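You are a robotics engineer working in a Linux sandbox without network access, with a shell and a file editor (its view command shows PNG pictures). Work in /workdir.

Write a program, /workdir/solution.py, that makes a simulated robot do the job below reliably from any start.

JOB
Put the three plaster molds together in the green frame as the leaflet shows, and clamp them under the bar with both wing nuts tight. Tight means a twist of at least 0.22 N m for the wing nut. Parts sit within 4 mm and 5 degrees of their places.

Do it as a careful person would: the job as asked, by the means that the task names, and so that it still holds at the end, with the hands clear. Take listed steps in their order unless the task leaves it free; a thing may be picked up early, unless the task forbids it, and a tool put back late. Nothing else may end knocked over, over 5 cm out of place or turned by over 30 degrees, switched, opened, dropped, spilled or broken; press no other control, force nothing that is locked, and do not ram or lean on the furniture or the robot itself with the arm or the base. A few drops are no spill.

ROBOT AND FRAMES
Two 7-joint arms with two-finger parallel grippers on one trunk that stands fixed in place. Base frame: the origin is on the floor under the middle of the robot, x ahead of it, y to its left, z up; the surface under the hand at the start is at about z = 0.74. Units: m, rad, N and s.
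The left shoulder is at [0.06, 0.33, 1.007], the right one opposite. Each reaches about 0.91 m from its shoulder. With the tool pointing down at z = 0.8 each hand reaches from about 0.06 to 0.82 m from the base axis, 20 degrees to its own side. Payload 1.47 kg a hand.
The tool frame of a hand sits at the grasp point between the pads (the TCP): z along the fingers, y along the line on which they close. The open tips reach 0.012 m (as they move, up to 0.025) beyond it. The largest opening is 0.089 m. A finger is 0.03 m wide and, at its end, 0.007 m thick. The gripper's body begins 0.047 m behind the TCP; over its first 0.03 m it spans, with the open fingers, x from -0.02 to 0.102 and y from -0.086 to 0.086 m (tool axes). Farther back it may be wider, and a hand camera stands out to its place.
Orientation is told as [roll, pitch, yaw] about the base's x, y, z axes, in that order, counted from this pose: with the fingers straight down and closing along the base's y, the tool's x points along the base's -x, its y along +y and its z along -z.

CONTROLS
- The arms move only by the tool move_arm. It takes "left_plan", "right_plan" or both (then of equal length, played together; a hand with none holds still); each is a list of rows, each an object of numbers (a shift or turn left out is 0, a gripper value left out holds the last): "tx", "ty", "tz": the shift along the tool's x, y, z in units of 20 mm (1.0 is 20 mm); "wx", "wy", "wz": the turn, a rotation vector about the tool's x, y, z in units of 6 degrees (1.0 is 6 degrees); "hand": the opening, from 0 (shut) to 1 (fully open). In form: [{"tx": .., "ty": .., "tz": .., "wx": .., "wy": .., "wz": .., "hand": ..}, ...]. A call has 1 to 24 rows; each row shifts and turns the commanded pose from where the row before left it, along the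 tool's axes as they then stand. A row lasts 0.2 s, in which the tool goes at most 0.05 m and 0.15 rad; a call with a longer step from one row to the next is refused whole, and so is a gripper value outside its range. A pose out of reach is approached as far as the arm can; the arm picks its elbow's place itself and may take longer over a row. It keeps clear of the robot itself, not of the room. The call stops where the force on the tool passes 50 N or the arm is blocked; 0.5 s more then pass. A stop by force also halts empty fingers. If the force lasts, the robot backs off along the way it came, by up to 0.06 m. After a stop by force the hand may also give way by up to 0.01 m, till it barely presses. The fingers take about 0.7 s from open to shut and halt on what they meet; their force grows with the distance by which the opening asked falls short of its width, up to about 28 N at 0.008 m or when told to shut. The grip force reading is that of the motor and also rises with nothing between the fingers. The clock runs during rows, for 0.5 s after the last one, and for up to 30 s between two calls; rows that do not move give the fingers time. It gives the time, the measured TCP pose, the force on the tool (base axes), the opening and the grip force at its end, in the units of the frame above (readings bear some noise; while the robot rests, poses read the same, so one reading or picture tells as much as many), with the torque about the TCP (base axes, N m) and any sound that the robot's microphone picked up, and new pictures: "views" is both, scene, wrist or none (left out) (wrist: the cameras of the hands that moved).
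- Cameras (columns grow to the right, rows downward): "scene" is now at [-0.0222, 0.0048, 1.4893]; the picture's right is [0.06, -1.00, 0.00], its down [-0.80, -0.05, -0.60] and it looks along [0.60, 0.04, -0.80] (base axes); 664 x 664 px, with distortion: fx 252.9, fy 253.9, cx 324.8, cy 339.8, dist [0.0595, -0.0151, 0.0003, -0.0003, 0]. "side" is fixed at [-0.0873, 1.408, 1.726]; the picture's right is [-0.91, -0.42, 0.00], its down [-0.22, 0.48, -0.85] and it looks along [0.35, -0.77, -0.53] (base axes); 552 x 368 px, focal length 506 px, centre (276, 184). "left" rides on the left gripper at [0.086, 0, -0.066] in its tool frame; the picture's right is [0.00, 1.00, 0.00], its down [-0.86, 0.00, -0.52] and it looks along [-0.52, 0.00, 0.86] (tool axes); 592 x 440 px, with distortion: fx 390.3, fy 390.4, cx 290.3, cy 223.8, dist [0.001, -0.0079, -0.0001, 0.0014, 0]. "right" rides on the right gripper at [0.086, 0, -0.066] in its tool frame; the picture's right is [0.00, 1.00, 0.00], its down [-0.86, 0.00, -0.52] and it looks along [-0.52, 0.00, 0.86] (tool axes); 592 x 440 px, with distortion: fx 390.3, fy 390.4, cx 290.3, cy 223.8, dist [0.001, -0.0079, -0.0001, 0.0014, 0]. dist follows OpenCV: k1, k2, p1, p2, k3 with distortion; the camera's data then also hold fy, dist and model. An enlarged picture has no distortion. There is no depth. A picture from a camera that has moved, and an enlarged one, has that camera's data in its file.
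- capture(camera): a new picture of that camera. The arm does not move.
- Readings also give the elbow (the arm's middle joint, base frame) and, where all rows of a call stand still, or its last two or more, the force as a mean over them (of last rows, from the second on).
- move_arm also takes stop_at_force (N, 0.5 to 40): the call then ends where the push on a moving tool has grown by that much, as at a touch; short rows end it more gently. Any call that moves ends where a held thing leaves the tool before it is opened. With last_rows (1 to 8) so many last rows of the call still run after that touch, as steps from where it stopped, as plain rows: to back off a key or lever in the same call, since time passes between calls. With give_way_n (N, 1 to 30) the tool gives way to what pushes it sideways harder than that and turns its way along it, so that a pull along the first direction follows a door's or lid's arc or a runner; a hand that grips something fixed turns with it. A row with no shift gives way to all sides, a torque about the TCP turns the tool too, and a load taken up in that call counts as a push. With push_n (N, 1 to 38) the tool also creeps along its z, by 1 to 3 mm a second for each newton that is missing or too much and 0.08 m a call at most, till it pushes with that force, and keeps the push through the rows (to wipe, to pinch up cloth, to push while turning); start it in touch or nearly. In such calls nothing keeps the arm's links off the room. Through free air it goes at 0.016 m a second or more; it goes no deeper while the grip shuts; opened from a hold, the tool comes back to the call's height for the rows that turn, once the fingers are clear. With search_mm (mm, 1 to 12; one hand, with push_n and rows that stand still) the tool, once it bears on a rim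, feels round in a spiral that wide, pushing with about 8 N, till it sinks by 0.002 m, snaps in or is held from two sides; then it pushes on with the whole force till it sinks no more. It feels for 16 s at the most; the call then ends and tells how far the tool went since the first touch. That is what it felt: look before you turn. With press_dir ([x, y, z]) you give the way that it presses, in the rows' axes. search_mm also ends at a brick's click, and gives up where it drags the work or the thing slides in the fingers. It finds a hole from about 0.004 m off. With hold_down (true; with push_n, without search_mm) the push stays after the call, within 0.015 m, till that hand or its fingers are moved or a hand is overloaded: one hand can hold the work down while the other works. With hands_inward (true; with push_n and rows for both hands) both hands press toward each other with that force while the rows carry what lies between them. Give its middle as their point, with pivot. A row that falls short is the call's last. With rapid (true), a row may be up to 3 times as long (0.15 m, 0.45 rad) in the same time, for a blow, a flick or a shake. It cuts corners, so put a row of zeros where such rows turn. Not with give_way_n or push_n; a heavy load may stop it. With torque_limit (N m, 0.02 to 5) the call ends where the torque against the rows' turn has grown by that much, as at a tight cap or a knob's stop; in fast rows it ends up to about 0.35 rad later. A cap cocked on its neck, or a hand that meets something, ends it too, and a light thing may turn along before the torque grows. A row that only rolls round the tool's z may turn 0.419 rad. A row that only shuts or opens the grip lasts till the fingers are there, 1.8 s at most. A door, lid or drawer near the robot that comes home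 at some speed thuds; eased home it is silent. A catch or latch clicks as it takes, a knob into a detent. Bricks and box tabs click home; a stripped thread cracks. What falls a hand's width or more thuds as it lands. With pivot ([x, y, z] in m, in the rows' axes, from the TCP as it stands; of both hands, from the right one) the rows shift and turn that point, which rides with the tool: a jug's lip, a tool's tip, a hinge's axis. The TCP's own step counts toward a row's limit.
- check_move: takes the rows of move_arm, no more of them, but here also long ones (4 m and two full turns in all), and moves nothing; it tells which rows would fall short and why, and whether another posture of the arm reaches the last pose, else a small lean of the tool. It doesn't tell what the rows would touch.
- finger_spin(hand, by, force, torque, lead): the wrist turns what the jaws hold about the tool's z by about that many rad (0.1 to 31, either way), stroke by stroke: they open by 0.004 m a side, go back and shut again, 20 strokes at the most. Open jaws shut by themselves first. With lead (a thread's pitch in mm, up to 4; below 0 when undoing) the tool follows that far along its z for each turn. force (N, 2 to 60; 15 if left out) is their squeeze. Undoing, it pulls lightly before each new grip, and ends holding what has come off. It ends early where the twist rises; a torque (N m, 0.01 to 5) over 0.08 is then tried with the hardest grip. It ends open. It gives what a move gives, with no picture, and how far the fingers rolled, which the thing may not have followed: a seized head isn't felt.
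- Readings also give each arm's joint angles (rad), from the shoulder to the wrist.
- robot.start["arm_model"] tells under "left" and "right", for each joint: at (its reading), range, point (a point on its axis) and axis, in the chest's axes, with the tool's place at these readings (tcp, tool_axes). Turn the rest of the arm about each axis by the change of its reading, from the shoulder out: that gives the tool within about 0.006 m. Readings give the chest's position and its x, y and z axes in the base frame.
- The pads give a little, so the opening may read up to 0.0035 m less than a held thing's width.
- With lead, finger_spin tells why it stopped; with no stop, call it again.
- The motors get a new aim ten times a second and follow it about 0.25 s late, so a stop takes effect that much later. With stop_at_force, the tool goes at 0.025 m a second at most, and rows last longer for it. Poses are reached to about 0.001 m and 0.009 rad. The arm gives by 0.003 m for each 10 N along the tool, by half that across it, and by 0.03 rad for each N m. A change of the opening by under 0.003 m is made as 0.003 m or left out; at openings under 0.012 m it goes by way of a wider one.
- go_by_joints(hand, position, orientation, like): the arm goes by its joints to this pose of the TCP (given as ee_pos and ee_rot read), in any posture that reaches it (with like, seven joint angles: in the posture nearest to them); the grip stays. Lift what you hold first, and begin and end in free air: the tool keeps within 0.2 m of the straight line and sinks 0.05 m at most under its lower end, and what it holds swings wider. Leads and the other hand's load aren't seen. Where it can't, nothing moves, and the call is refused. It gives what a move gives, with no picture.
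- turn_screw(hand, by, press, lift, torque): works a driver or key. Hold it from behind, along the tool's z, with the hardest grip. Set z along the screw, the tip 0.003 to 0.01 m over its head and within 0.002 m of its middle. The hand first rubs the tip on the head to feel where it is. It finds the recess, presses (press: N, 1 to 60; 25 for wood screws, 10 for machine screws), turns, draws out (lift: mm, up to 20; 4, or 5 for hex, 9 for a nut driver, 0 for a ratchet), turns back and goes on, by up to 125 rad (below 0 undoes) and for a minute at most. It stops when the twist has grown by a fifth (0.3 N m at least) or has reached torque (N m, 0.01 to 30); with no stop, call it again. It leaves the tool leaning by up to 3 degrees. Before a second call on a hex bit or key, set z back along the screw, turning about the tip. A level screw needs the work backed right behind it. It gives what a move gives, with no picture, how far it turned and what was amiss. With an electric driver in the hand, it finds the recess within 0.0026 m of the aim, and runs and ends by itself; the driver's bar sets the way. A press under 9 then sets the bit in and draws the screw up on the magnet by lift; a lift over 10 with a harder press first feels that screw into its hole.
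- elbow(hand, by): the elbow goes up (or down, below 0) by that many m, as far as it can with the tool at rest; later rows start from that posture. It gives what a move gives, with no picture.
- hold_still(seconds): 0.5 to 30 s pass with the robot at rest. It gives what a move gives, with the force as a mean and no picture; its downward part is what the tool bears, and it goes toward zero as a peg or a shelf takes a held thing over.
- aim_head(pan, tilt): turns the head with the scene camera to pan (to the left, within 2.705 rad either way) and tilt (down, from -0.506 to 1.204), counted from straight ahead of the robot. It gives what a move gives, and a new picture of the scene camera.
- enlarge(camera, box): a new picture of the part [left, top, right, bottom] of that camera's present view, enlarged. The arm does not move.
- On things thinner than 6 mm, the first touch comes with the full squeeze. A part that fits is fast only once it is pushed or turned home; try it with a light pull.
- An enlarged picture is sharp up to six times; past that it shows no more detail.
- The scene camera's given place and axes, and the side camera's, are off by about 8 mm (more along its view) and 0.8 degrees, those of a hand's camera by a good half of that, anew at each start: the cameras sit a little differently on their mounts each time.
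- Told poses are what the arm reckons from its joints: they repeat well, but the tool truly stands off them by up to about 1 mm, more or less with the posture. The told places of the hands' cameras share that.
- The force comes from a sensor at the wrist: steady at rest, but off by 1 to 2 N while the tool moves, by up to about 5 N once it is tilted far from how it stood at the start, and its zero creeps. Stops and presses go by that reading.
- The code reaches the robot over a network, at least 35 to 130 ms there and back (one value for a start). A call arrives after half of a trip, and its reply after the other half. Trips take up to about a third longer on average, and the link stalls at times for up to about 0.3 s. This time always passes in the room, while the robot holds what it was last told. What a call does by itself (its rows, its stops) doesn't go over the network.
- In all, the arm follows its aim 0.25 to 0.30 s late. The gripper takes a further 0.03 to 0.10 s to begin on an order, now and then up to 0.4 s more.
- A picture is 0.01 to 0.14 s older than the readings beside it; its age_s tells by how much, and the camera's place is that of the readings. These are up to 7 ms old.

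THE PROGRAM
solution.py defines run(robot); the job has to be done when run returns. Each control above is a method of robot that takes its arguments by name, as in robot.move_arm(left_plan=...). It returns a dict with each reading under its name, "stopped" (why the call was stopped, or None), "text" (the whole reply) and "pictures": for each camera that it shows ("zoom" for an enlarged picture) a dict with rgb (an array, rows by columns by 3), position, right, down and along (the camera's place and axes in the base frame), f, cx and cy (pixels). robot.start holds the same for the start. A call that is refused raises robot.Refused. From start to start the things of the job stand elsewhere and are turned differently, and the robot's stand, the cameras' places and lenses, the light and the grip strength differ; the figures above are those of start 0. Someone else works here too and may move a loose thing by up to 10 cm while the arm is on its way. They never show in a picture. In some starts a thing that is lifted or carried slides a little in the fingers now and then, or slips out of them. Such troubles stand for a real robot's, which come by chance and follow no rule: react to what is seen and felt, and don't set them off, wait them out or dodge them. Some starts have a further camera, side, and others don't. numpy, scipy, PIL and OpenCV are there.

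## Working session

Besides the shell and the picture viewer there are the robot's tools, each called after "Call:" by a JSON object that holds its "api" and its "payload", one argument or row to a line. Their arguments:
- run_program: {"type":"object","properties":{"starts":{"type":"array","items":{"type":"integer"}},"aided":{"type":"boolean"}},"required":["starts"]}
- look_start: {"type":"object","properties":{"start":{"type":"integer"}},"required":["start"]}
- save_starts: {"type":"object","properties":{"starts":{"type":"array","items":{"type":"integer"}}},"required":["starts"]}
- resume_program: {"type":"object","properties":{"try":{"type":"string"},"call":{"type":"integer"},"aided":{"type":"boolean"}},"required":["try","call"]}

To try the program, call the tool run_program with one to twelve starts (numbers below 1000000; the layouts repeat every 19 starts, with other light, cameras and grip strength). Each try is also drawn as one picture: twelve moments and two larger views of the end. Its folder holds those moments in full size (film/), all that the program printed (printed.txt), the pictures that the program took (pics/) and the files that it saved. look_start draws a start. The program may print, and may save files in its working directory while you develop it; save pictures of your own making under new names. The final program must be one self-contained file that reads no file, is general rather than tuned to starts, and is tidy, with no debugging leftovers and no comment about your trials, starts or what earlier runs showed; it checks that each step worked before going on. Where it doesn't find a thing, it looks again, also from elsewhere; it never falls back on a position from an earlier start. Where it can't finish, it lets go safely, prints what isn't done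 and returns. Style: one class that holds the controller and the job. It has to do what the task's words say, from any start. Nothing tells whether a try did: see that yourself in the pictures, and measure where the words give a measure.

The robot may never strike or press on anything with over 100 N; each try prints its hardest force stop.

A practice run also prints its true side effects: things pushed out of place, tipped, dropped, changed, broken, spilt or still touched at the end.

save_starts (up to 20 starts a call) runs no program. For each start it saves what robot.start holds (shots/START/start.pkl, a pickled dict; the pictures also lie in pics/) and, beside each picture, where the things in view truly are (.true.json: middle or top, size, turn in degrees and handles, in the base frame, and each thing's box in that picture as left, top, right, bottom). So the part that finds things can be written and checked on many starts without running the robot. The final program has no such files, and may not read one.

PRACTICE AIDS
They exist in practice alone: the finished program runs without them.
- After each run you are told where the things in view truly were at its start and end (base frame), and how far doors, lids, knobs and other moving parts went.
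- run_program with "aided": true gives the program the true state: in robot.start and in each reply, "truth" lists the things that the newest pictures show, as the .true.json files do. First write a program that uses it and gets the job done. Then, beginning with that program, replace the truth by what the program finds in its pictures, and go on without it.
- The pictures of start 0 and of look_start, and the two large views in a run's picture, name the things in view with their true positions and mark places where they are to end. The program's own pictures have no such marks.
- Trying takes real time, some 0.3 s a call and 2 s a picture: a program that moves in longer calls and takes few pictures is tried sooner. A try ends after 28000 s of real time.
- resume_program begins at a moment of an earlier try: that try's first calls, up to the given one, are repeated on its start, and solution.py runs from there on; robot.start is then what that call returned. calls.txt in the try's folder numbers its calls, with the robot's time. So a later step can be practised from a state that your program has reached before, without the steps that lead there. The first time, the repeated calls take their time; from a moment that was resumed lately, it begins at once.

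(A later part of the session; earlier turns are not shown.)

```bash
cd /workdir/dev; wc -l *.py; cat job.py
```

```text
    41 base.py
    10 build.py
    33 collect.py
    67 data.py
    20 dbg.py
    53 dimfit.py
   159 geo.py
   675 job.py
   100 kin.py
    31 meas.py
    55 models.py
    12 mont.py
   143 parts.py
   349 plan.py
    14 t1.py
   525 vis.py
   394 vis_old.py
    19 x_track.py
  2700 total
from geo import *
from parts import *
from vis import *
from kin import *
from plan import *
# ---------------------------------------------------------------- the job

FULL_OPENING, PITCH = 0.0888, 1.25 * MM
CAMERA = shift(0.086, 0, -0.066) @ turn("y", -31.1) @ turn("z", 90)
SURVEY = ((-0.03, 0.0, 0.45, 45, 55), (-0.03, 0.33, 0.42, 90, 80), (0.03, 0.33, 0.42, 180, 90),
          (-0.06, 0.08, 0.44, 180, 88), (-0.05, 0.05, 0.38, 270, 60), (-0.12, 0.30, 0.42, 270, 78))
RETRIES = np.array([(0, 0), (0, 0), (1, 0), (-1, 0), (0, 1), (0, -1), (2, 0), (-2, 0)]) * MM
INSPECTION = ((0, 0, 0.32, 70, 62), (0, 0, 0.33, 180, 88), (0, 0, 0.32, 280, 65))


class MoldAssembly:
    """Finds the parts, sets them in the frame in the leaflet's order, and tightens the nuts."""

    def __init__(self, robot):
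        self.robot, self.reply = robot, robot.start
        chest = pose(np.array(self.reply["chest axes"]).T, self.reply["chest position"])
        self.chains = {hand: arm_chain(self.reply["arm_model"][hand], chest) for hand in SIDE}
        self.aims = {hand: self.tool(hand) for hand in SIDE}
        self.mounts = {hand: np.eye(4) for hand in SIDE}
        self.scene, self.clutter, self.frame, self.board = [], [], None, None
        self.busy, self.load, self.misses, self.seen = None, None, [], 0

    # ------------------------------------------------------------ moving

    def tool(self, hand):
        rotation = Rotation.from_euler("xyz", self.reply[hand + "_ee_rot"]).as_matrix()
        return pose(rotation, self.reply[hand + "_ee_pos"]) @ TOOL_DOWN

    def opening(self, hand):
        return self.reply[hand + "_gripper_width"]

    def joints(self, hand):
        return np.array(self.reply[hand + "_joint angles"])

    def site(self, *left_out):
        return make_site(but(self.scene, *left_out) + self.clutter, self.misses)

    def send(self, hand, rows, **options):
        """Plays rows; gives whether nothing stopped them."""
        for first in range(0, len(rows), 24):
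            self.reply = self.robot.move_arm(**{hand + "_plan": rows[first:first + 24]}, **options)
            if self.reply["stopped"]:
                LOG("  stop", self.reply["stopped"].split(";")[0].replace("the force on the tool changed by as much as was asked", "force"), np.round(self.reply[hand + "_contact_force"], 1), np.round(self.reply[hand + "_ft_torque"], 3))  #DBG
                self.aims[hand] = self.tool(hand)
                return False
        return True

    def drive(self, hand, poses, **options):
        """Moves through the poses; gives whether the hand came to the last one."""
        if not self.send(hand, rows_of(self.aims[hand], poses) + [{}], **options):
            return False
        distance, angle = apart(self.tool(hand), poses[-1])
        if distance > 0.002 or angle > 0.8: LOG("  off", round(distance * 1000, 1), round(angle, 2))  #DBG
        share = 0.5 if distance < 0.003 and angle < 1 else 1.0
        self.aims[hand] = nudged(poses[-1], share * offset_of(self.tool(hand), poses[-1]))
        return distance < 0.005 and angle < 2

    def poise(self, hand, goal):
        """Takes a short step, and corrects it until the hand stands exactly over the goal."""
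        for _ in range(3):
            if not self.feel(hand, goal, slow=0.0) or np.hypot(*(self.tool(hand) - goal)[:2, 3]) < 0.6 * MM:
                break

    def feel(self, hand, goal, force=6.0, slow=0.008):
        """Moves straight to the goal, gently over the last stretch; gives whether it met nothing."""
        way = goal[:3, 3] - self.aims[hand][:3, 3]
        near = shift(*-unit(way) * min(slow, np.linalg.norm(way))) @ goal
        poses = glide(self.aims[hand], near) + (glide(near, goal, step=0.0015) if slow else [])
        return self.drive(hand, poses, stop_at_force=force)

    def grip(self, hand, width):
        self.send(hand, [{"hand": float(np.clip(width / FULL_OPENING, 0, 1))}])

    def envelope(self, hand):
        """Points, in the tool's frame, on the hand and on what it holds."""
        points = hand_skin(round(self.opening(hand), 3))
        if self.load is None:
            return points
        return np.r_[points, moved(self.load.seat, self.load.item.body.points)]

    def raise_elbow(self, hand):
        """Keeps the elbow up, clear of the walls and in the posture that moves are planned for."""
        sag = elbow_sag(self.chains[hand], self.joints(hand))
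        if sag > 0.006:
            before = self.joints(hand), self.tool(hand), self.reply["t"], self.reply[hand + "_elbow"]  #DBG
            self.reply = self.robot.elbow(hand=hand, by=float(sag + 0.02))
            LOG("  elbow", hand, round(sag, 3), round(elbow_sag(self.chains[hand], self.joints(hand)), 3), np.degrees(before[0]).round(), np.degrees(self.joints(hand)).round(), np.round(before[3], 2), np.round(apart(before[1], self.tool(hand)), 4), round(self.reply["t"] - before[2], 1), self.reply["stopped"])  #DBG

    def travel(self, hand, goal, close=False):
        """Goes to a pose over whatever lies between: well over it, or close and feeling its way."""
        if self.busy not in (None, hand):
            self.park()
        self.busy, site = hand, self.site(*[self.load.item] if self.load else [])
        top, margin = (site.tight, 0.002) if close else (np.maximum(site.wide, 65), 0.02)
        for _ in range(2):
            poses = passage(top, margin, self.chains[hand], self.joints(hand), self.aims[hand], goal,
                            self.envelope(hand))
            arrived = self.drive(hand, poses, **{"stop_at_force": 8} if close else {})
            if self.reply["stopped"]:
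                break
            if not close:
                self.raise_elbow(hand)
            if arrived:
                return True
            LOG("  short", np.degrees(self.joints(hand)).round(), np.degrees(postures(self.chains[hand], goal[None])[0][0]).round(), goal[:3, 3].round(3), goal[:3, 2].round(2), self.reply["text"][:300].replace("\n", " "))  #DBG
        return False

    def above(self, hand, tool, margin):
        """The tool pose, raised till the hand and its load are a margin clear of everything."""
        site = self.site(*[self.load.item] if self.load else [])
        return shift(z=max(0.0, depth_in(site.easy, carried(tool, self.envelope(hand))) + margin)) @ tool

    def withdraw(self, hand, distance):
        """Leaves a grasp the way the fingers came."""
        start = self.aims[hand]
        near = backed_off(start, min(0.012, distance / 2))
        return self.drive(hand, glide(start, near, step=0.005) + glide(near, backed_off(start, distance), step=0.02))

    def park(self):
        if self.busy:
            self.travel(self.busy, shift(0.27, 0.45 * SIDE[self.busy], 1.12) @ turn("z", 180) @ TOOL_DOWN)
            self.busy = None

    # ------------------------------------------------------------ looking

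    def view(self, hand):
        picture = self.robot.capture(camera=hand)["pictures"][hand]
        view = make_view(picture, hand, self.tool(hand), self.opening(hand))
        view.pose = view.told @ self.mounts[hand]
        if self.load:
            self.load.item.pose = self.tool(hand) @ self.load.seat
        return view

    def tour(self, hand, centre, stations):
        """Views of the table around a centre, each from as near to its station as the arm can get."""
        views, chain = [], self.chains[hand]
        self.grip(hand, FULL_OPENING)
        for x, y, distance, yaw, slope in stations:
            eye = (shift(centre[0] + x, centre[1] + SIDE[hand] * y, BOARD) @ turn("z", SIDE[hand] * yaw + 90)
                   @ turn("x", 90 + slope) @ shift(z=-distance))
            tool = self.above(hand, eye @ inverse(CAMERA), 0.03)
            inward = unit((chain.points[0] + (0.4, 0, 0) - tool[:3, 3]) * (1, 1, 0))
            tools = np.array([shift(*step * inward) @ tool for step in np.arange(0, 0.16, 0.03)])
            reachable = postures(chain, tools)[1] > 0
            if reachable.any() and self.travel(hand, tools[reachable.argmax()]):
                views.append(self.view(hand))
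        return views

    def overview(self):
        """A view from the head that shows the frame, and where that lies."""
        for pan, tilt in ((0, 0.93), (0.4, 0.8), (-0.4, 0.8), (0, 0.6)):
            self.reply = self.robot.aim_head(pan=pan, tilt=tilt)
            view = make_view(self.reply["pictures"]["scene"])
            cells = patch_of([view], "green", [])
            if cells is not None:
                return view, cells.mean(0)
        raise RuntimeError("the frame is nowhere to be seen")

    def survey(self):
        """Looks the whole table over with both hands."""
        LOG("SURVEY t", self.reply["t"])  #DBG
        self.park()
        overview, centre = self.overview()
        views = [view for hand in SIDE for view in self.tour(hand, centre, SURVEY)]
        if self.scene:
            self.revise(views, on_table(self.board))
            return
        self.scene, self.clutter = find_setting(views, overview, self.mounts), find_rag(views)
        if not self.scene:
            raise RuntimeError("the hands' cameras don't show the frame")
        self.frame, self.board = self.scene[:2]
        find_parts(views, self.scene, on_table(self.board))
        loose = [(item, RESTING) for item in self.scene if item.kind in ("foot", "half", "collar")]
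        adjust(views, loose + [(self.frame, FLAT)], self.scene, (5, 4, 3), 0.5, self.mounts)
        self.frame.pose = shift(*self.frame.pose[:2, 3], BOARD) @ turn("z", heading(self.frame.pose))
        for item in self.parts():
            settle(views, item, self.scene)
        self.take_stock()
        LOG("mounts", {h: (to_twist(m) * 1000).round(1) for h, m in self.mounts.items()})  #DBG
        for item in self.scene: LOG("   ", show(item))  #DBG

    def revise(self, views, allowed):
        """Follows what the views still show, forgets what they don't, and adds what is lacking."""
        known, share = self.frame.pose, follow_frame(views, self.frame, self.scene)
        found = find_by_colour(views, "frame", []) if share < 0.55 else None
        if found:
            set_pose(self.frame, found.pose)
            adjust(views, [(self.frame, SLIDING)], self.scene, (16, 12, 9))
            if follow_frame(views, self.frame, self.scene) < share + 0.05:
                set_pose(self.frame, known)
        for item in [item for item in self.parts() if not self.is_fast(item)]:
            others = but(self.scene, item)
            fit = refined(views, item.kind, item.pose, others, RESTING)
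            if item.kind == "nut":
                fit = refined(views, "nut", likeliest_rest(views, fit, others), others, LEVEL, (3,))
            if fit.rating.length > 5 * item.body.radius:
                LOG("  revise", show(fit))  #DBG
                item.pose = fit.pose
                settle(views, item, self.scene)
                if fit.rating.edges < (0.42 if fit.rating.colour > 0.3 and item.kind != "nut" else 0.55):
                    self.forget(item)
        count = len(self.scene)  #DBG
        if lacking(self.scene, ["bar"]):
            bar = find_by_colour(views, "bar", self.scene)
            bar = bar and refined(views, "bar", bar.pose, self.scene)
            self.scene += [bar] if bar and bar.rating.edges > 0.45 else []
        for _, kind, places in self.open_slots():
            for slot in places:
                if lacking(self.scene, [kind]):
                    fit = refined(views, kind, self.frame.pose @ slot, self.scene, RESTING)
                    self.scene += [fit] if is_convincing(fit, 0.65) and is_vacant(fit, self.scene) else []
        find_parts(views, self.scene, allowed)
        for item in self.scene[count:]: LOG("  found", show(item))  #DBG
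        self.take_stock()

    def look_for(self, spot):
        """Looks around a spot where something is amiss, and farther if a part is still lacking."""
        LOG("LOOK FOR", spot.round(3), lacking(self.scene, KINDS), "t", self.reply["t"])  #DBG
        hand = "left" if spot[1] > 0 else "right"
        near = np.linalg.norm(MAP[..., :2] - spot[:2], axis=2) < 0.2
        self.revise(self.tour(hand, spot, INSPECTION), on_table(self.board) & near)
        if len(self.scene) < self.seen:
            self.survey()
        self.seen = len(self.scene)

    def glance(self, hand, item):
        """Fits a part, and what is near it, to a new picture; gives whether that shows them as expected."""
        view, expected = self.view(hand), item.pose
        by_frame = (np.abs(moved(inverse(self.frame.pose), item.pose[:3, 3])[:2]) < (0.27, 0.16)).all()
        frame_seen = not by_frame or follow_frame([view], self.frame, self.scene) > 0.42
        if self.is_fast(item):
            fit = refined([view], item.kind, item.pose, but(self.scene, item), RESTING)
            fit.dz = 0.0  #DBG
        elif self.load:
            fit = follow_held(view, item, self.scene, self.tool(hand), self.load.width, self.load.play)
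        else:
            fit = follow_resting(view, item, self.scene)
        LOG("  glance", "held" if self.load else "", show(fit, False), "e%.2f c%.2f l%.2f" % (fit.rating.edges, fit.rating.colour, fit.rating.length), "moved", (offset_of(fit.pose, expected) * np.repeat([1000, 57.3], 3)).round(1), "dz", round(1000 * fit.dz, 1))  #DBG
        seen = frame_seen and fit.rating.edges > (0.5 if item.kind == "nut" else 0.4)
        if seen and not self.is_fast(item):
            item.pose = fit.pose
        for other in but(self.parts(), item):
            if seen and apart(other.pose, item.pose)[0] < 0.1 and not self.is_fast(other):
                seen = follow_neighbour(view, other, self.scene) or other.slot is None
        SAVE(view, self.scene)  #DBG
        return seen

    def review(self, hand, item):
        """Steps back from a part and sees how it lies."""
        if not (self.travel(hand, self.above(hand, self.aims[hand] @ shift(z=-0.03), 0.01))
                and self.glance(hand, item)):
            self.look_for(item.pose[:3, 3])
        self.take_stock()

    # ------------------------------------------------------------ keeping stock

    def parts(self):
        return [item for item in self.scene if item.kind in GRASPS]

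    def forget(self, item):
        LOG("  forget", show(item))  #DBG
        self.scene = but(self.scene, item)
        self.frame.riders = but(self.frame.riders, item)

    def misfit(self, item, slot):
        """How far a part is off a slot: sideways (m), in height (m) and in angle (degrees)."""
        offset = inverse(self.frame.pose @ slot) @ item.pose
        return np.hypot(*offset[:2, 3]), abs(offset[2, 3]), min(apart(offset, s)[1] for s in KINDS[item.kind].spins)
< truncated lines 294-399 >
            self.grip(hand, 0.0)
            error = (inverse(tool) @ self.tool(hand))[:3, 3]
            LOG("  width", self.opening(hand), round(hold.width, 4), (1000 * error).round(1))  #DBG
            if self.is_holding(hand, hold.width, 0.004 + 0.006 * hold.rough):
                self.load = Record(item=item, hand=hand, seat=shift(-error[0], 0, -error[2]) @ inverse(hold.tool),
                                   width=round(self.opening(hand), 3), play=0.5 if hold.final else 6.0)
                return True
            self.grip(hand, hold.width + 2 * gap)
        self.withdraw(hand, 0.06)
        return False

    def let_go(self):
        """Opens the fingers as far as there is room, and withdraws."""
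        hand, item = self.load.hand, self.load.item
        width = round(self.opening(hand), 3)
        roomy = depth_in(self.site(item).easy, carried(self.tool(hand), hand_skin(width))) < 0
        item.pose, self.load = self.tool(hand) @ self.load.seat, None
        self.grip(hand, width + (0.016 if roomy else 0.008))
        self.withdraw(hand, 0.05)

    def check_load(self):
        """Sees how the part sits in the fingers; gives whether it is still there."""
        load = self.load
        if not self.is_holding(load.hand, load.width) or not self.glance(load.hand, load.item):
            return False
        load.seat = inverse(self.tool(load.hand)) @ load.item.pose
        return True

    def present_hold(self):
        return Record(hand=self.load.hand, tool=inverse(self.load.seat), width=self.load.width, cost=0.0)

    def set_down(self, move):
        """Lowers the load on to the board and lets it go; gives whether it came to that. If the part
        doesn't sit in the fingers as planned, the move is planned anew."""
        load, hand = self.load, self.load.hand
        for fresh in (False, True):
            tool = move.target @ move.hold.tool
            if not (self.travel(hand, self.above(hand, shift(z=0.025) @ tool, 0.012))
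                    and self.is_holding(hand, load.width)):
                return False
            self.check_load()
            as_planned = alike(load.item.kind, load.seat, inverse(move.hold.tool), 0.005, 7)
            better = not (as_planned or fresh) and move.by(self.present_hold())
            if not better:
                break
            move = better
            LOG("  anew", round(move.cost, 1), move.target[:3, 3].round(3), round(lean_of(move.target @ move.hold.tool)))  #DBG
        self.feel(hand, shift(z=BOARD - 0.006 - lowest(load.item.body, tool @ load.seat)) @ tool, 3.0, 0.018)
        LOG("  down at", (1000 * (self.tool(hand) @ self.load.seat - move.target)[:3, 3]).round(1))  #DBG
        self.let_go()
        load.item.pose = move.rest if as_planned else load.item.pose
        return True

    def put_aside(self):
        """Sets the load down on a free spot; gives whether it came to that."""
        load, site = self.load, self.site(self.load.item)
        if not self.is_holding(load.hand, load.width):
            return False
        load.item.pose = self.tool(load.hand) @ load.seat
        move = move_aside(site, self.chains, free_spots(site, load.item), load.item, [self.present_hold()])
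        LOG("  aside", move and move.target[:3, 3].round(3))  #DBG
        return move is not None and self.set_down(move)

    def line_up(self, tool_at, aside, lead):
        """Brings the load over its slot, by what the camera sees of both; gives whether it is there."""
        hand = self.load.hand
        for _ in range(4):
            if not self.check_load():
                return False
            level = tool_at(0, aside, lead)
            if depth_in(self.site(self.load.item).top, carried(tool_at(), hand_skin(self.load.width))) > MM:
                return False
            gaps = np.abs(offset_of(self.tool(hand), level))
            if (gaps < (0.005, 0.005, 0.012, 0.03, 0.03, 0.03)).all():
                return True
            raised = shift(z=max(0.0, self.aims[hand][2, 3] - level[2, 3])) @ level
            self.drive(hand, glide(self.aims[hand], raised) + glide(raised, level), stop_at_force=6.0)
        return False

    def insert(self, move):
        """Seats the load in its slot, and leaves the fingers on it; gives whether it went home."""
        hand, kind = self.load.hand, move.item.kind
        spin = inverse(self.goal_in(kind, move.slot)) @ move.target
        if kind == "nut":
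            joints = postures(self.chains[hand], (move.target @ inverse(self.load.seat))[None])[0][0]
            spin = spin @ turn("z", np.degrees(self.chains[hand].sense * joints[6]) + 90)

        def tool_at(x=0.0, y=0.0, z=0.0):
            return self.goal_in(kind, move.slot) @ shift(x, y, z) @ spin @ inverse(self.load.seat)

        lead, aside = 0.036 if kind == "bar" else 0.012, 0.004 * (kind == "half")
        if not self.travel(hand, self.above(hand, tool_at(0, aside, lead), 0.01)):
            return False
        for attempt, (x, y) in enumerate(RETRIES):
            if not self.line_up(tool_at, aside, lead):
                return False
            self.poise(hand, tool_at(x, y + 0.1 * aside, lead - 0.003))
            LOG("  poised", (offset_of(self.tool(hand), tool_at(x, y + 0.1 * aside, lead - 0.003)) * np.repeat([1000, 57.3], 3)).round(1))  #DBG
            for force in (4.0,) if kind == "nut" else (6.0, 10.0):
                self.feel(hand, tool_at(x, y + 0.1 * aside, -0.004), force, 0.012)
                height = self.tool(hand)[2, 3] - tool_at()[2, 3]
                LOG("  height", (offset_of(self.tool(hand), tool_at()) * np.repeat([1000, 57.3], 3)).round(1))  #DBG
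                if height < 1.8 * MM:
                    break
            if self.start_thread(hand) if kind == "nut" and height < 0.004 else height < (2.4 + 0.15 * attempt) * MM:
                return True
            self.drive(hand, glide(self.aims[hand], shift(z=max(lead - height, 0.005)) @ self.aims[hand], step=0.005))
        return False

    def deliver(self, move):
        """Takes the load to its slot or to its spot on the board, and leaves it; gives whether it got there."""
        hand, item = self.load.hand, move.item
        if not self.drive(hand, glide(self.aims[hand], shift(z=0.015) @ self.aims[hand], step=0.005)):
            return False
        if not move.final:
            return self.set_down(move)
        if not self.insert(move) or (item.kind == "nut" and not self.run_down(hand)):
            return False
        if item.kind == "nut":
            item.slot, item.hold, self.load.seat = move.slot, move.hold, inverse(move.hold.tool)
        self.misses = []
        self.let_go()
        return True

    def carry_out(self, move):
        """Makes a move and sees how the part then lies; where something is amiss, it looks around."""
        hand, item, known = move.hold.hand, move.item, move.item.pose
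        LOG("MOVE", show(item, False), hand, "final" if move.final else "park", round(move.cost, 1), "w", round(move.hold.width, 4), "rough" * move.hold.rough, "lean", round(lean_of(item.pose @ move.hold.tool)), round(lean_of(move.target @ move.hold.tool)), "to", move.target[:3, 3].round(3), "t", self.reply["t"])  #DBG
        if not self.approach(item, move.hold):
            self.misses.append(bearing(item) @ move.hold.tool)
            self.look_for(item.pose[:3, 3])
        elif not alike(item.kind, known, item.pose, 0.012, 12):
            self.take_stock()
        elif not self.take(item, move.hold):
            self.misses.append(bearing(item) @ move.hold.tool)
            self.review(hand, item)
        elif self.deliver(move):
            self.review(hand, item)
            if move.final and item.kind != "nut": LOG("  misfit", (np.array(self.misfit(item, move.slot)) * (1000, 1000, 1)).round(1))  #DBG
        else:
            self.misses.append(move.target @ move.hold.tool)
            if self.put_aside():
                self.review(hand, item)
                self.look_for(move.target[:3, 3])
            else:
                spot = self.tool(hand)[:3, 3]
                self.get_rid_of_load()
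                self.forget(item)
                self.look_for(spot)

    def get_rid_of_load(self):
        """Lowers what may still be in the fingers until it rests, and lets it go."""
        hand = self.load.hand
        if self.is_holding(hand, self.load.width):
            self.feel(hand, shift(z=TABLE - self.aims[hand][2, 3]) @ self.aims[hand], 4.0)
            self.let_go()
        else:
            self.load = None
            self.withdraw(hand, 0.06)

    # ------------------------------------------------------------ screwing

    def roll(self, hand, degrees, pace, pitch=0.0, **options):
        """Turns the tool about its own axis, so many degrees a row; gives whether nothing stopped it."""
        start = self.aims[hand]
        poses = [start @ turn("z", a) @ shift(z=pitch * a / 360)
                 for a in np.linspace(0, degrees, int(abs(degrees) / pace) + 2)[1:]]
        if not self.send(hand, rows_of(start, poses), **options):
            return False
        self.aims[hand] = poses[-1]
        return True

    def stroke_left(self, hand):
        """How far (degrees) the wrist can still turn a nut clockwise."""
        return 150 - np.degrees(self.chains[hand].sense * self.joints(hand)[6])

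    def start_thread(self, hand):
        """Turns a nut on to its stud under a light push; gives whether it then bears a pull."""
        self.roll(hand, 180, 12, push_n=4)
        self.aims[hand] = start = self.tool(hand)
        caught = not self.feel(hand, shift(z=0.004) @ start, 3.0) and self.is_holding(hand, self.load.width)
        LOG("  thread", caught, (1000 * (self.tool(hand) - start)[:3, 3]).round(1), round(self.stroke_left(hand)))  #DBG
        if caught:
            self.drive(hand, [start])
        else:
            self.roll(hand, -180, 20)
        return caught

    def regrip(self, hand, degrees=-180):
        """Lets go of a nut's wings and takes them again half a turn off; gives whether it has them."""
        self.grip(hand, 0.058)
        self.roll(hand, degrees, 23)
        self.grip(hand, 0.0)
        LOG("  regrip", self.opening(hand), np.round(self.reply[hand + "_contact_force"], 1), np.round(self.reply[hand + "_ft_torque"], 3), self.tool(hand)[:3, 3].round(4))  #DBG
        return self.is_holding(hand, self.load.width)

    def run_down(self, hand):
        """Screws a started nut down to a little over the bar; gives whether it stayed on its stud."""
        for _ in range(8):
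            if not self.regrip(hand):
                return False
            if not self.roll(hand, 180, 20, PITCH, torque_limit=0.15):
                break
        return True

    def twist(self, hand, zero, torque, most):
        """Turns the nut in the fingers, by so many degrees at most, until it resists with the torque;
        gives the degrees that it went."""
        turned, pace = 0.0, 8 if torque < 0.11 else 3
        while turned < most:
            if self.stroke_left(hand) < 12 * pace and not self.regrip(hand):
                break
            start, wanting = self.tool(hand), torque - (self.reply[hand + "_ft_torque"][2] - zero)
            free = wanting > 0.02 and self.roll(hand, 11 * pace, pace, PITCH, torque_limit=float(wanting))
            turned += apart(start, self.tool(hand))[1]
            LOG("  twist", torque, round(turned, 1), "wanting", round(wanting, 3), "now", round(self.reply[hand + "_ft_torque"][2] - zero, 3), self.opening(hand), np.round(self.reply[hand + "_contact_force"], 1), round(self.stroke_left(hand)))  #DBG
            if not free:
                return turned
        raise RuntimeError("a wing nut doesn't get tight")

    def draw_down(self, nut, torque, most):
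        """Takes a nut on its stud by the wings and twists it; gives the degrees that it went."""
        hand = nut.hold.hand
        holds = [Record(**dict(vars(nut.hold), tool=spin @ nut.hold.tool)) for spin in KINDS["nut"].spins]
        angles = postures(self.chains[hand], np.array([nut.pose @ hold.tool for hold in holds]))[0][:, 6]
        hold = holds[np.abs(self.chains[hand].sense * angles + 0.6).argmin()]
        LOG("DRAW", show(nut, False), hand, torque, "t", self.reply["t"])  #DBG
        for _ in range(3):
            if self.approach(nut, hold):
                zero = self.reply[hand + "_ft_torque"][2]
                if self.take(nut, hold):
                    break
            self.look_for(nut.pose[:3, 3])
        else:
            raise RuntimeError("a wing nut can't be taken on its stud")
        turned = self.twist(hand, zero, torque, most)
        if torque < 0.11:
            if self.stroke_left(hand) > 165:
                self.regrip(hand, 180)
            self.roll(hand, -150, 20, PITCH)
        self.load.seat = inverse(hold.tool)
        self.let_go()
        return turned

    def tighten(self):
        """Draws the nuts down in turns, so that the bar stays level, until neither gives any more."""
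        second, first = sorted((item for item in self.parts() if item.kind == "nut"),
                               key=lambda nut: nut.hold.hand != self.busy)
        self.draw_down(second, 0.1, 3000)
        self.draw_down(first, 0.12, 3000)
        self.draw_down(second, 0.2, 400)
        self.draw_down(first, 0.32, 200)
        for nut in (second, first) * 2:
            if self.draw_down(nut, 0.32, 200) < 8 and nut is first:
                break

    # ------------------------------------------------------------ the whole

    def assemble(self):
        fresh = True
        for _ in range(90):
            steps = self.open_slots()
            if not steps:
                return
            move = self.choose(*steps[0][1:])
            if move:
                self.carry_out(move)
            elif fresh:
                raise RuntimeError("no way was found to go on with the " + steps[0][0])
            else:
                self.survey()
            fresh = move is None
        raise RuntimeError("too many tries")

    def run(self):
        try:
            for hand in SIDE:
                self.drive(hand, glide(self.aims[hand], shift(z=1.12 - self.aims[hand][2, 3]) @ self.aims[hand]))
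                self.busy = hand
                self.park()
            self.survey()
            self.seen = len(self.scene)
            self.assemble()
            self.tighten()
            print("The molds are together and clamped.")
        except (RuntimeError, self.robot.Refused) as trouble:
            steps = [name for name, _, _ in self.open_slots()] if self.frame else list(STEPS)
            print("Stopped, as %s. Not done: %s." % (trouble, ", ".join(steps + ["tightening"])))
            if self.load:
                self.get_rid_of_load()
        self.park()
        STATE(self)  #DBG


def run(robot):
    MoldAssembly(robot).run()
```

```bash
cd /workdir/dev; sed -n 290,402p job.py
```

```text
        """The leaflet's steps that aren't done, each with its kind and its empty slots."""
        steps = [(name, kind, but(places, *[item.slot for item in self.frame.riders]))
                 for name, (kind, places) in STEPS.items()]
        return [step for step in steps if step[2]]

    def goal_in(self, kind, slot):
        """Where a part belongs: in a mold, that goes by how the mold's other parts sit in the pocket."""
        offsets = [offset_of(item.pose, self.frame.pose @ item.slot @ spin) for item in self.frame.riders
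                   for spin in KINDS[item.kind].spins if kind in ("half", "collar") and item.slot[0, 3] == slot[0, 3]
                   and apart(item.pose, self.frame.pose @ item.slot @ spin)[1] < 90]
        return nudged(self.frame.pose @ slot, np.mean(offsets or [np.zeros(6)], axis=0) * (1, 1, 0, 0, 0, 1))

    # ------------------------------------------------------------ choosing

    def prospects(self, item):
        """The site around a part, and the holds that can take it there."""
        site, grasps = self.site(item), GRASPS[item.kind] + (pinches(item) if item.kind == "nut" else [])
        return site, holds_at(site, self.chains, bearing(item), by_either_hand(grasps))

    def choose(self, kind, places):
        """The best next move towards filling one of the slots; None if there is none."""
        spins = [turn("z", a) for a in range(0, 360, 90)] if kind == "nut" else KINDS[kind].spins
        goals = [self.goal_in(kind, slot) @ spin for slot in places for spin in spins]
        loose = but(self.parts(), *self.frame.riders)
        options = [(item, *self.prospects(item)) for item in loose if item.kind == kind]
        for thorough in (False, True):
            moves = []
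            for item, site, holds in options:
                move = (move_on(site, self.chains, free_spots(site, item), item, holds, goals) if thorough
                        else move_to_goal(site, self.chains, item, holds, goals))
                if move:
                    move.item, move.slot = item, None
                    if move.final:
                        move.slot = min(places, key=lambda slot: apart(self.frame.pose @ slot, move.target)[0])
                    moves.append(move)
            best = min(moves, key=lambda move: move.cost, default=None)
            if best and (thorough or best.cost < EASY):
                return best
        return self.make_way([item for item, _, _ in options], goals, loose) if options else None

    def make_way(self, wanted, goals, loose):
        """A move that takes aside the loose part nearest to the wanted ones or to their goals."""
        spots = [item.pose for item in wanted] + goals

        def nearness(other):
            return min(apart(other.pose, spot)[0] or 0.08 for spot in spots)

        for item in sorted(loose, key=nearness):
            if nearness(item) > 0.13:
                break
            site, holds = self.prospects(item)
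            away = [(spot, cost) for spot, cost in free_spots(site, item)
                    if all(np.linalg.norm(spot - other[:2, 3]) > 0.1 for other in spots)]
            move = move_aside(site, self.chains, away, item, holds)
            if move:
                move.item, move.slot = item, None
                return move
        return None

    # ------------------------------------------------------------ handling

    def is_holding(self, hand, width, slack=0.006):
        return abs(self.opening(hand) - width) < slack and self.opening(hand) > 0.0015

    def approach(self, item, hold):
        """Brings the open fingers near a part and takes a close look; gives whether it is there."""
        self.grip(hold.hand, hold.width + 0.014)
        return (self.travel(hold.hand, self.above(hold.hand, bearing(item) @ hold.tool @ shift(z=-0.085), 0.01))
                and self.glance(hold.hand, item))

    def take(self, item, hold):
        """Closes the fingers on a part, from the floor up if it lies low; gives whether they hold it."""
        hand, site, tool = hold.hand, self.site(item), bearing(item) @ hold.tool
        depths = {gap: depth_in(site.tight, carried(tool, hand_skin(hold.width, gap))) for gap in (0.007, 0.005, GAP)}
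        LOG("  depths", [round(1000 * float(v), 1) for v in depths.values()])  #DBG
        if depths[GAP] > 0.002:
            return False
        gap = next(gap for gap, depth in depths.items() if depth < depths[GAP] + MM or depth < -0.003)
        if gap < 0.007:
            self.grip(hand, hold.width + 2 * gap)
        if not self.travel(hand, backed_off(tool, 0.04), close=True):
            return False
        if depths[GAP] > -0.005 and not hold.final:
            self.feel(hand, backed_off(tool, depths[GAP] - 0.003), 3.0, 0.014)
            growth = (finger_tip(hold.width) - finger_tip(hold.width + 2 * gap)) * -tool[2, 2]
            LOG("  floor at", round(1000 * (self.tool(hand)[2, 3] - tool[2, 3]), 1), round(growth * 1000, 1))  #DBG
            self.drive(hand, [backed_off(self.aims[hand], growth)])
        else:
            self.feel(hand, tool)
        if apart(self.tool(hand), tool)[0] < 0.007 and self.tool(hand)[2, 3] < tool[2, 3] + 0.004:
            self.grip(hand, 0.0)
            error = (inverse(tool) @ self.tool(hand))[:3, 3]
            LOG("  width", self.opening(hand), round(hold.width, 4), (1000 * error).round(1))  #DBG
            if self.is_holding(hand, hold.width, 0.004 + 0.006 * hold.rough):
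                self.load = Record(item=item, hand=hand, seat=shift(-error[0], 0, -error[2]) @ inverse(hold.tool),
                                   width=round(self.opening(hand), 3), play=0.5 if hold.final else 6.0)
                return True
            self.grip(hand, hold.width + 2 * gap)
        self.withdraw(hand, 0.06)
        return False

    def let_go(self):
        """Opens the fingers as far as there is room, and withdraws."""
        hand, item = self.load.hand, self.load.item
        width = round(self.opening(hand), 3)
        roomy = depth_in(self.site(item).easy, carried(self.tool(hand), hand_skin(width))) < 0
        item.pose, self.load = self.tool(hand) @ self.load.seat, None
        self.grip(hand, width + (0.016 if roomy else 0.008))
        self.withdraw(hand, 0.05)

    def check_load(self):
        """Sees how the part sits in the fingers; gives whether it is still there."""
        load = self.load
```

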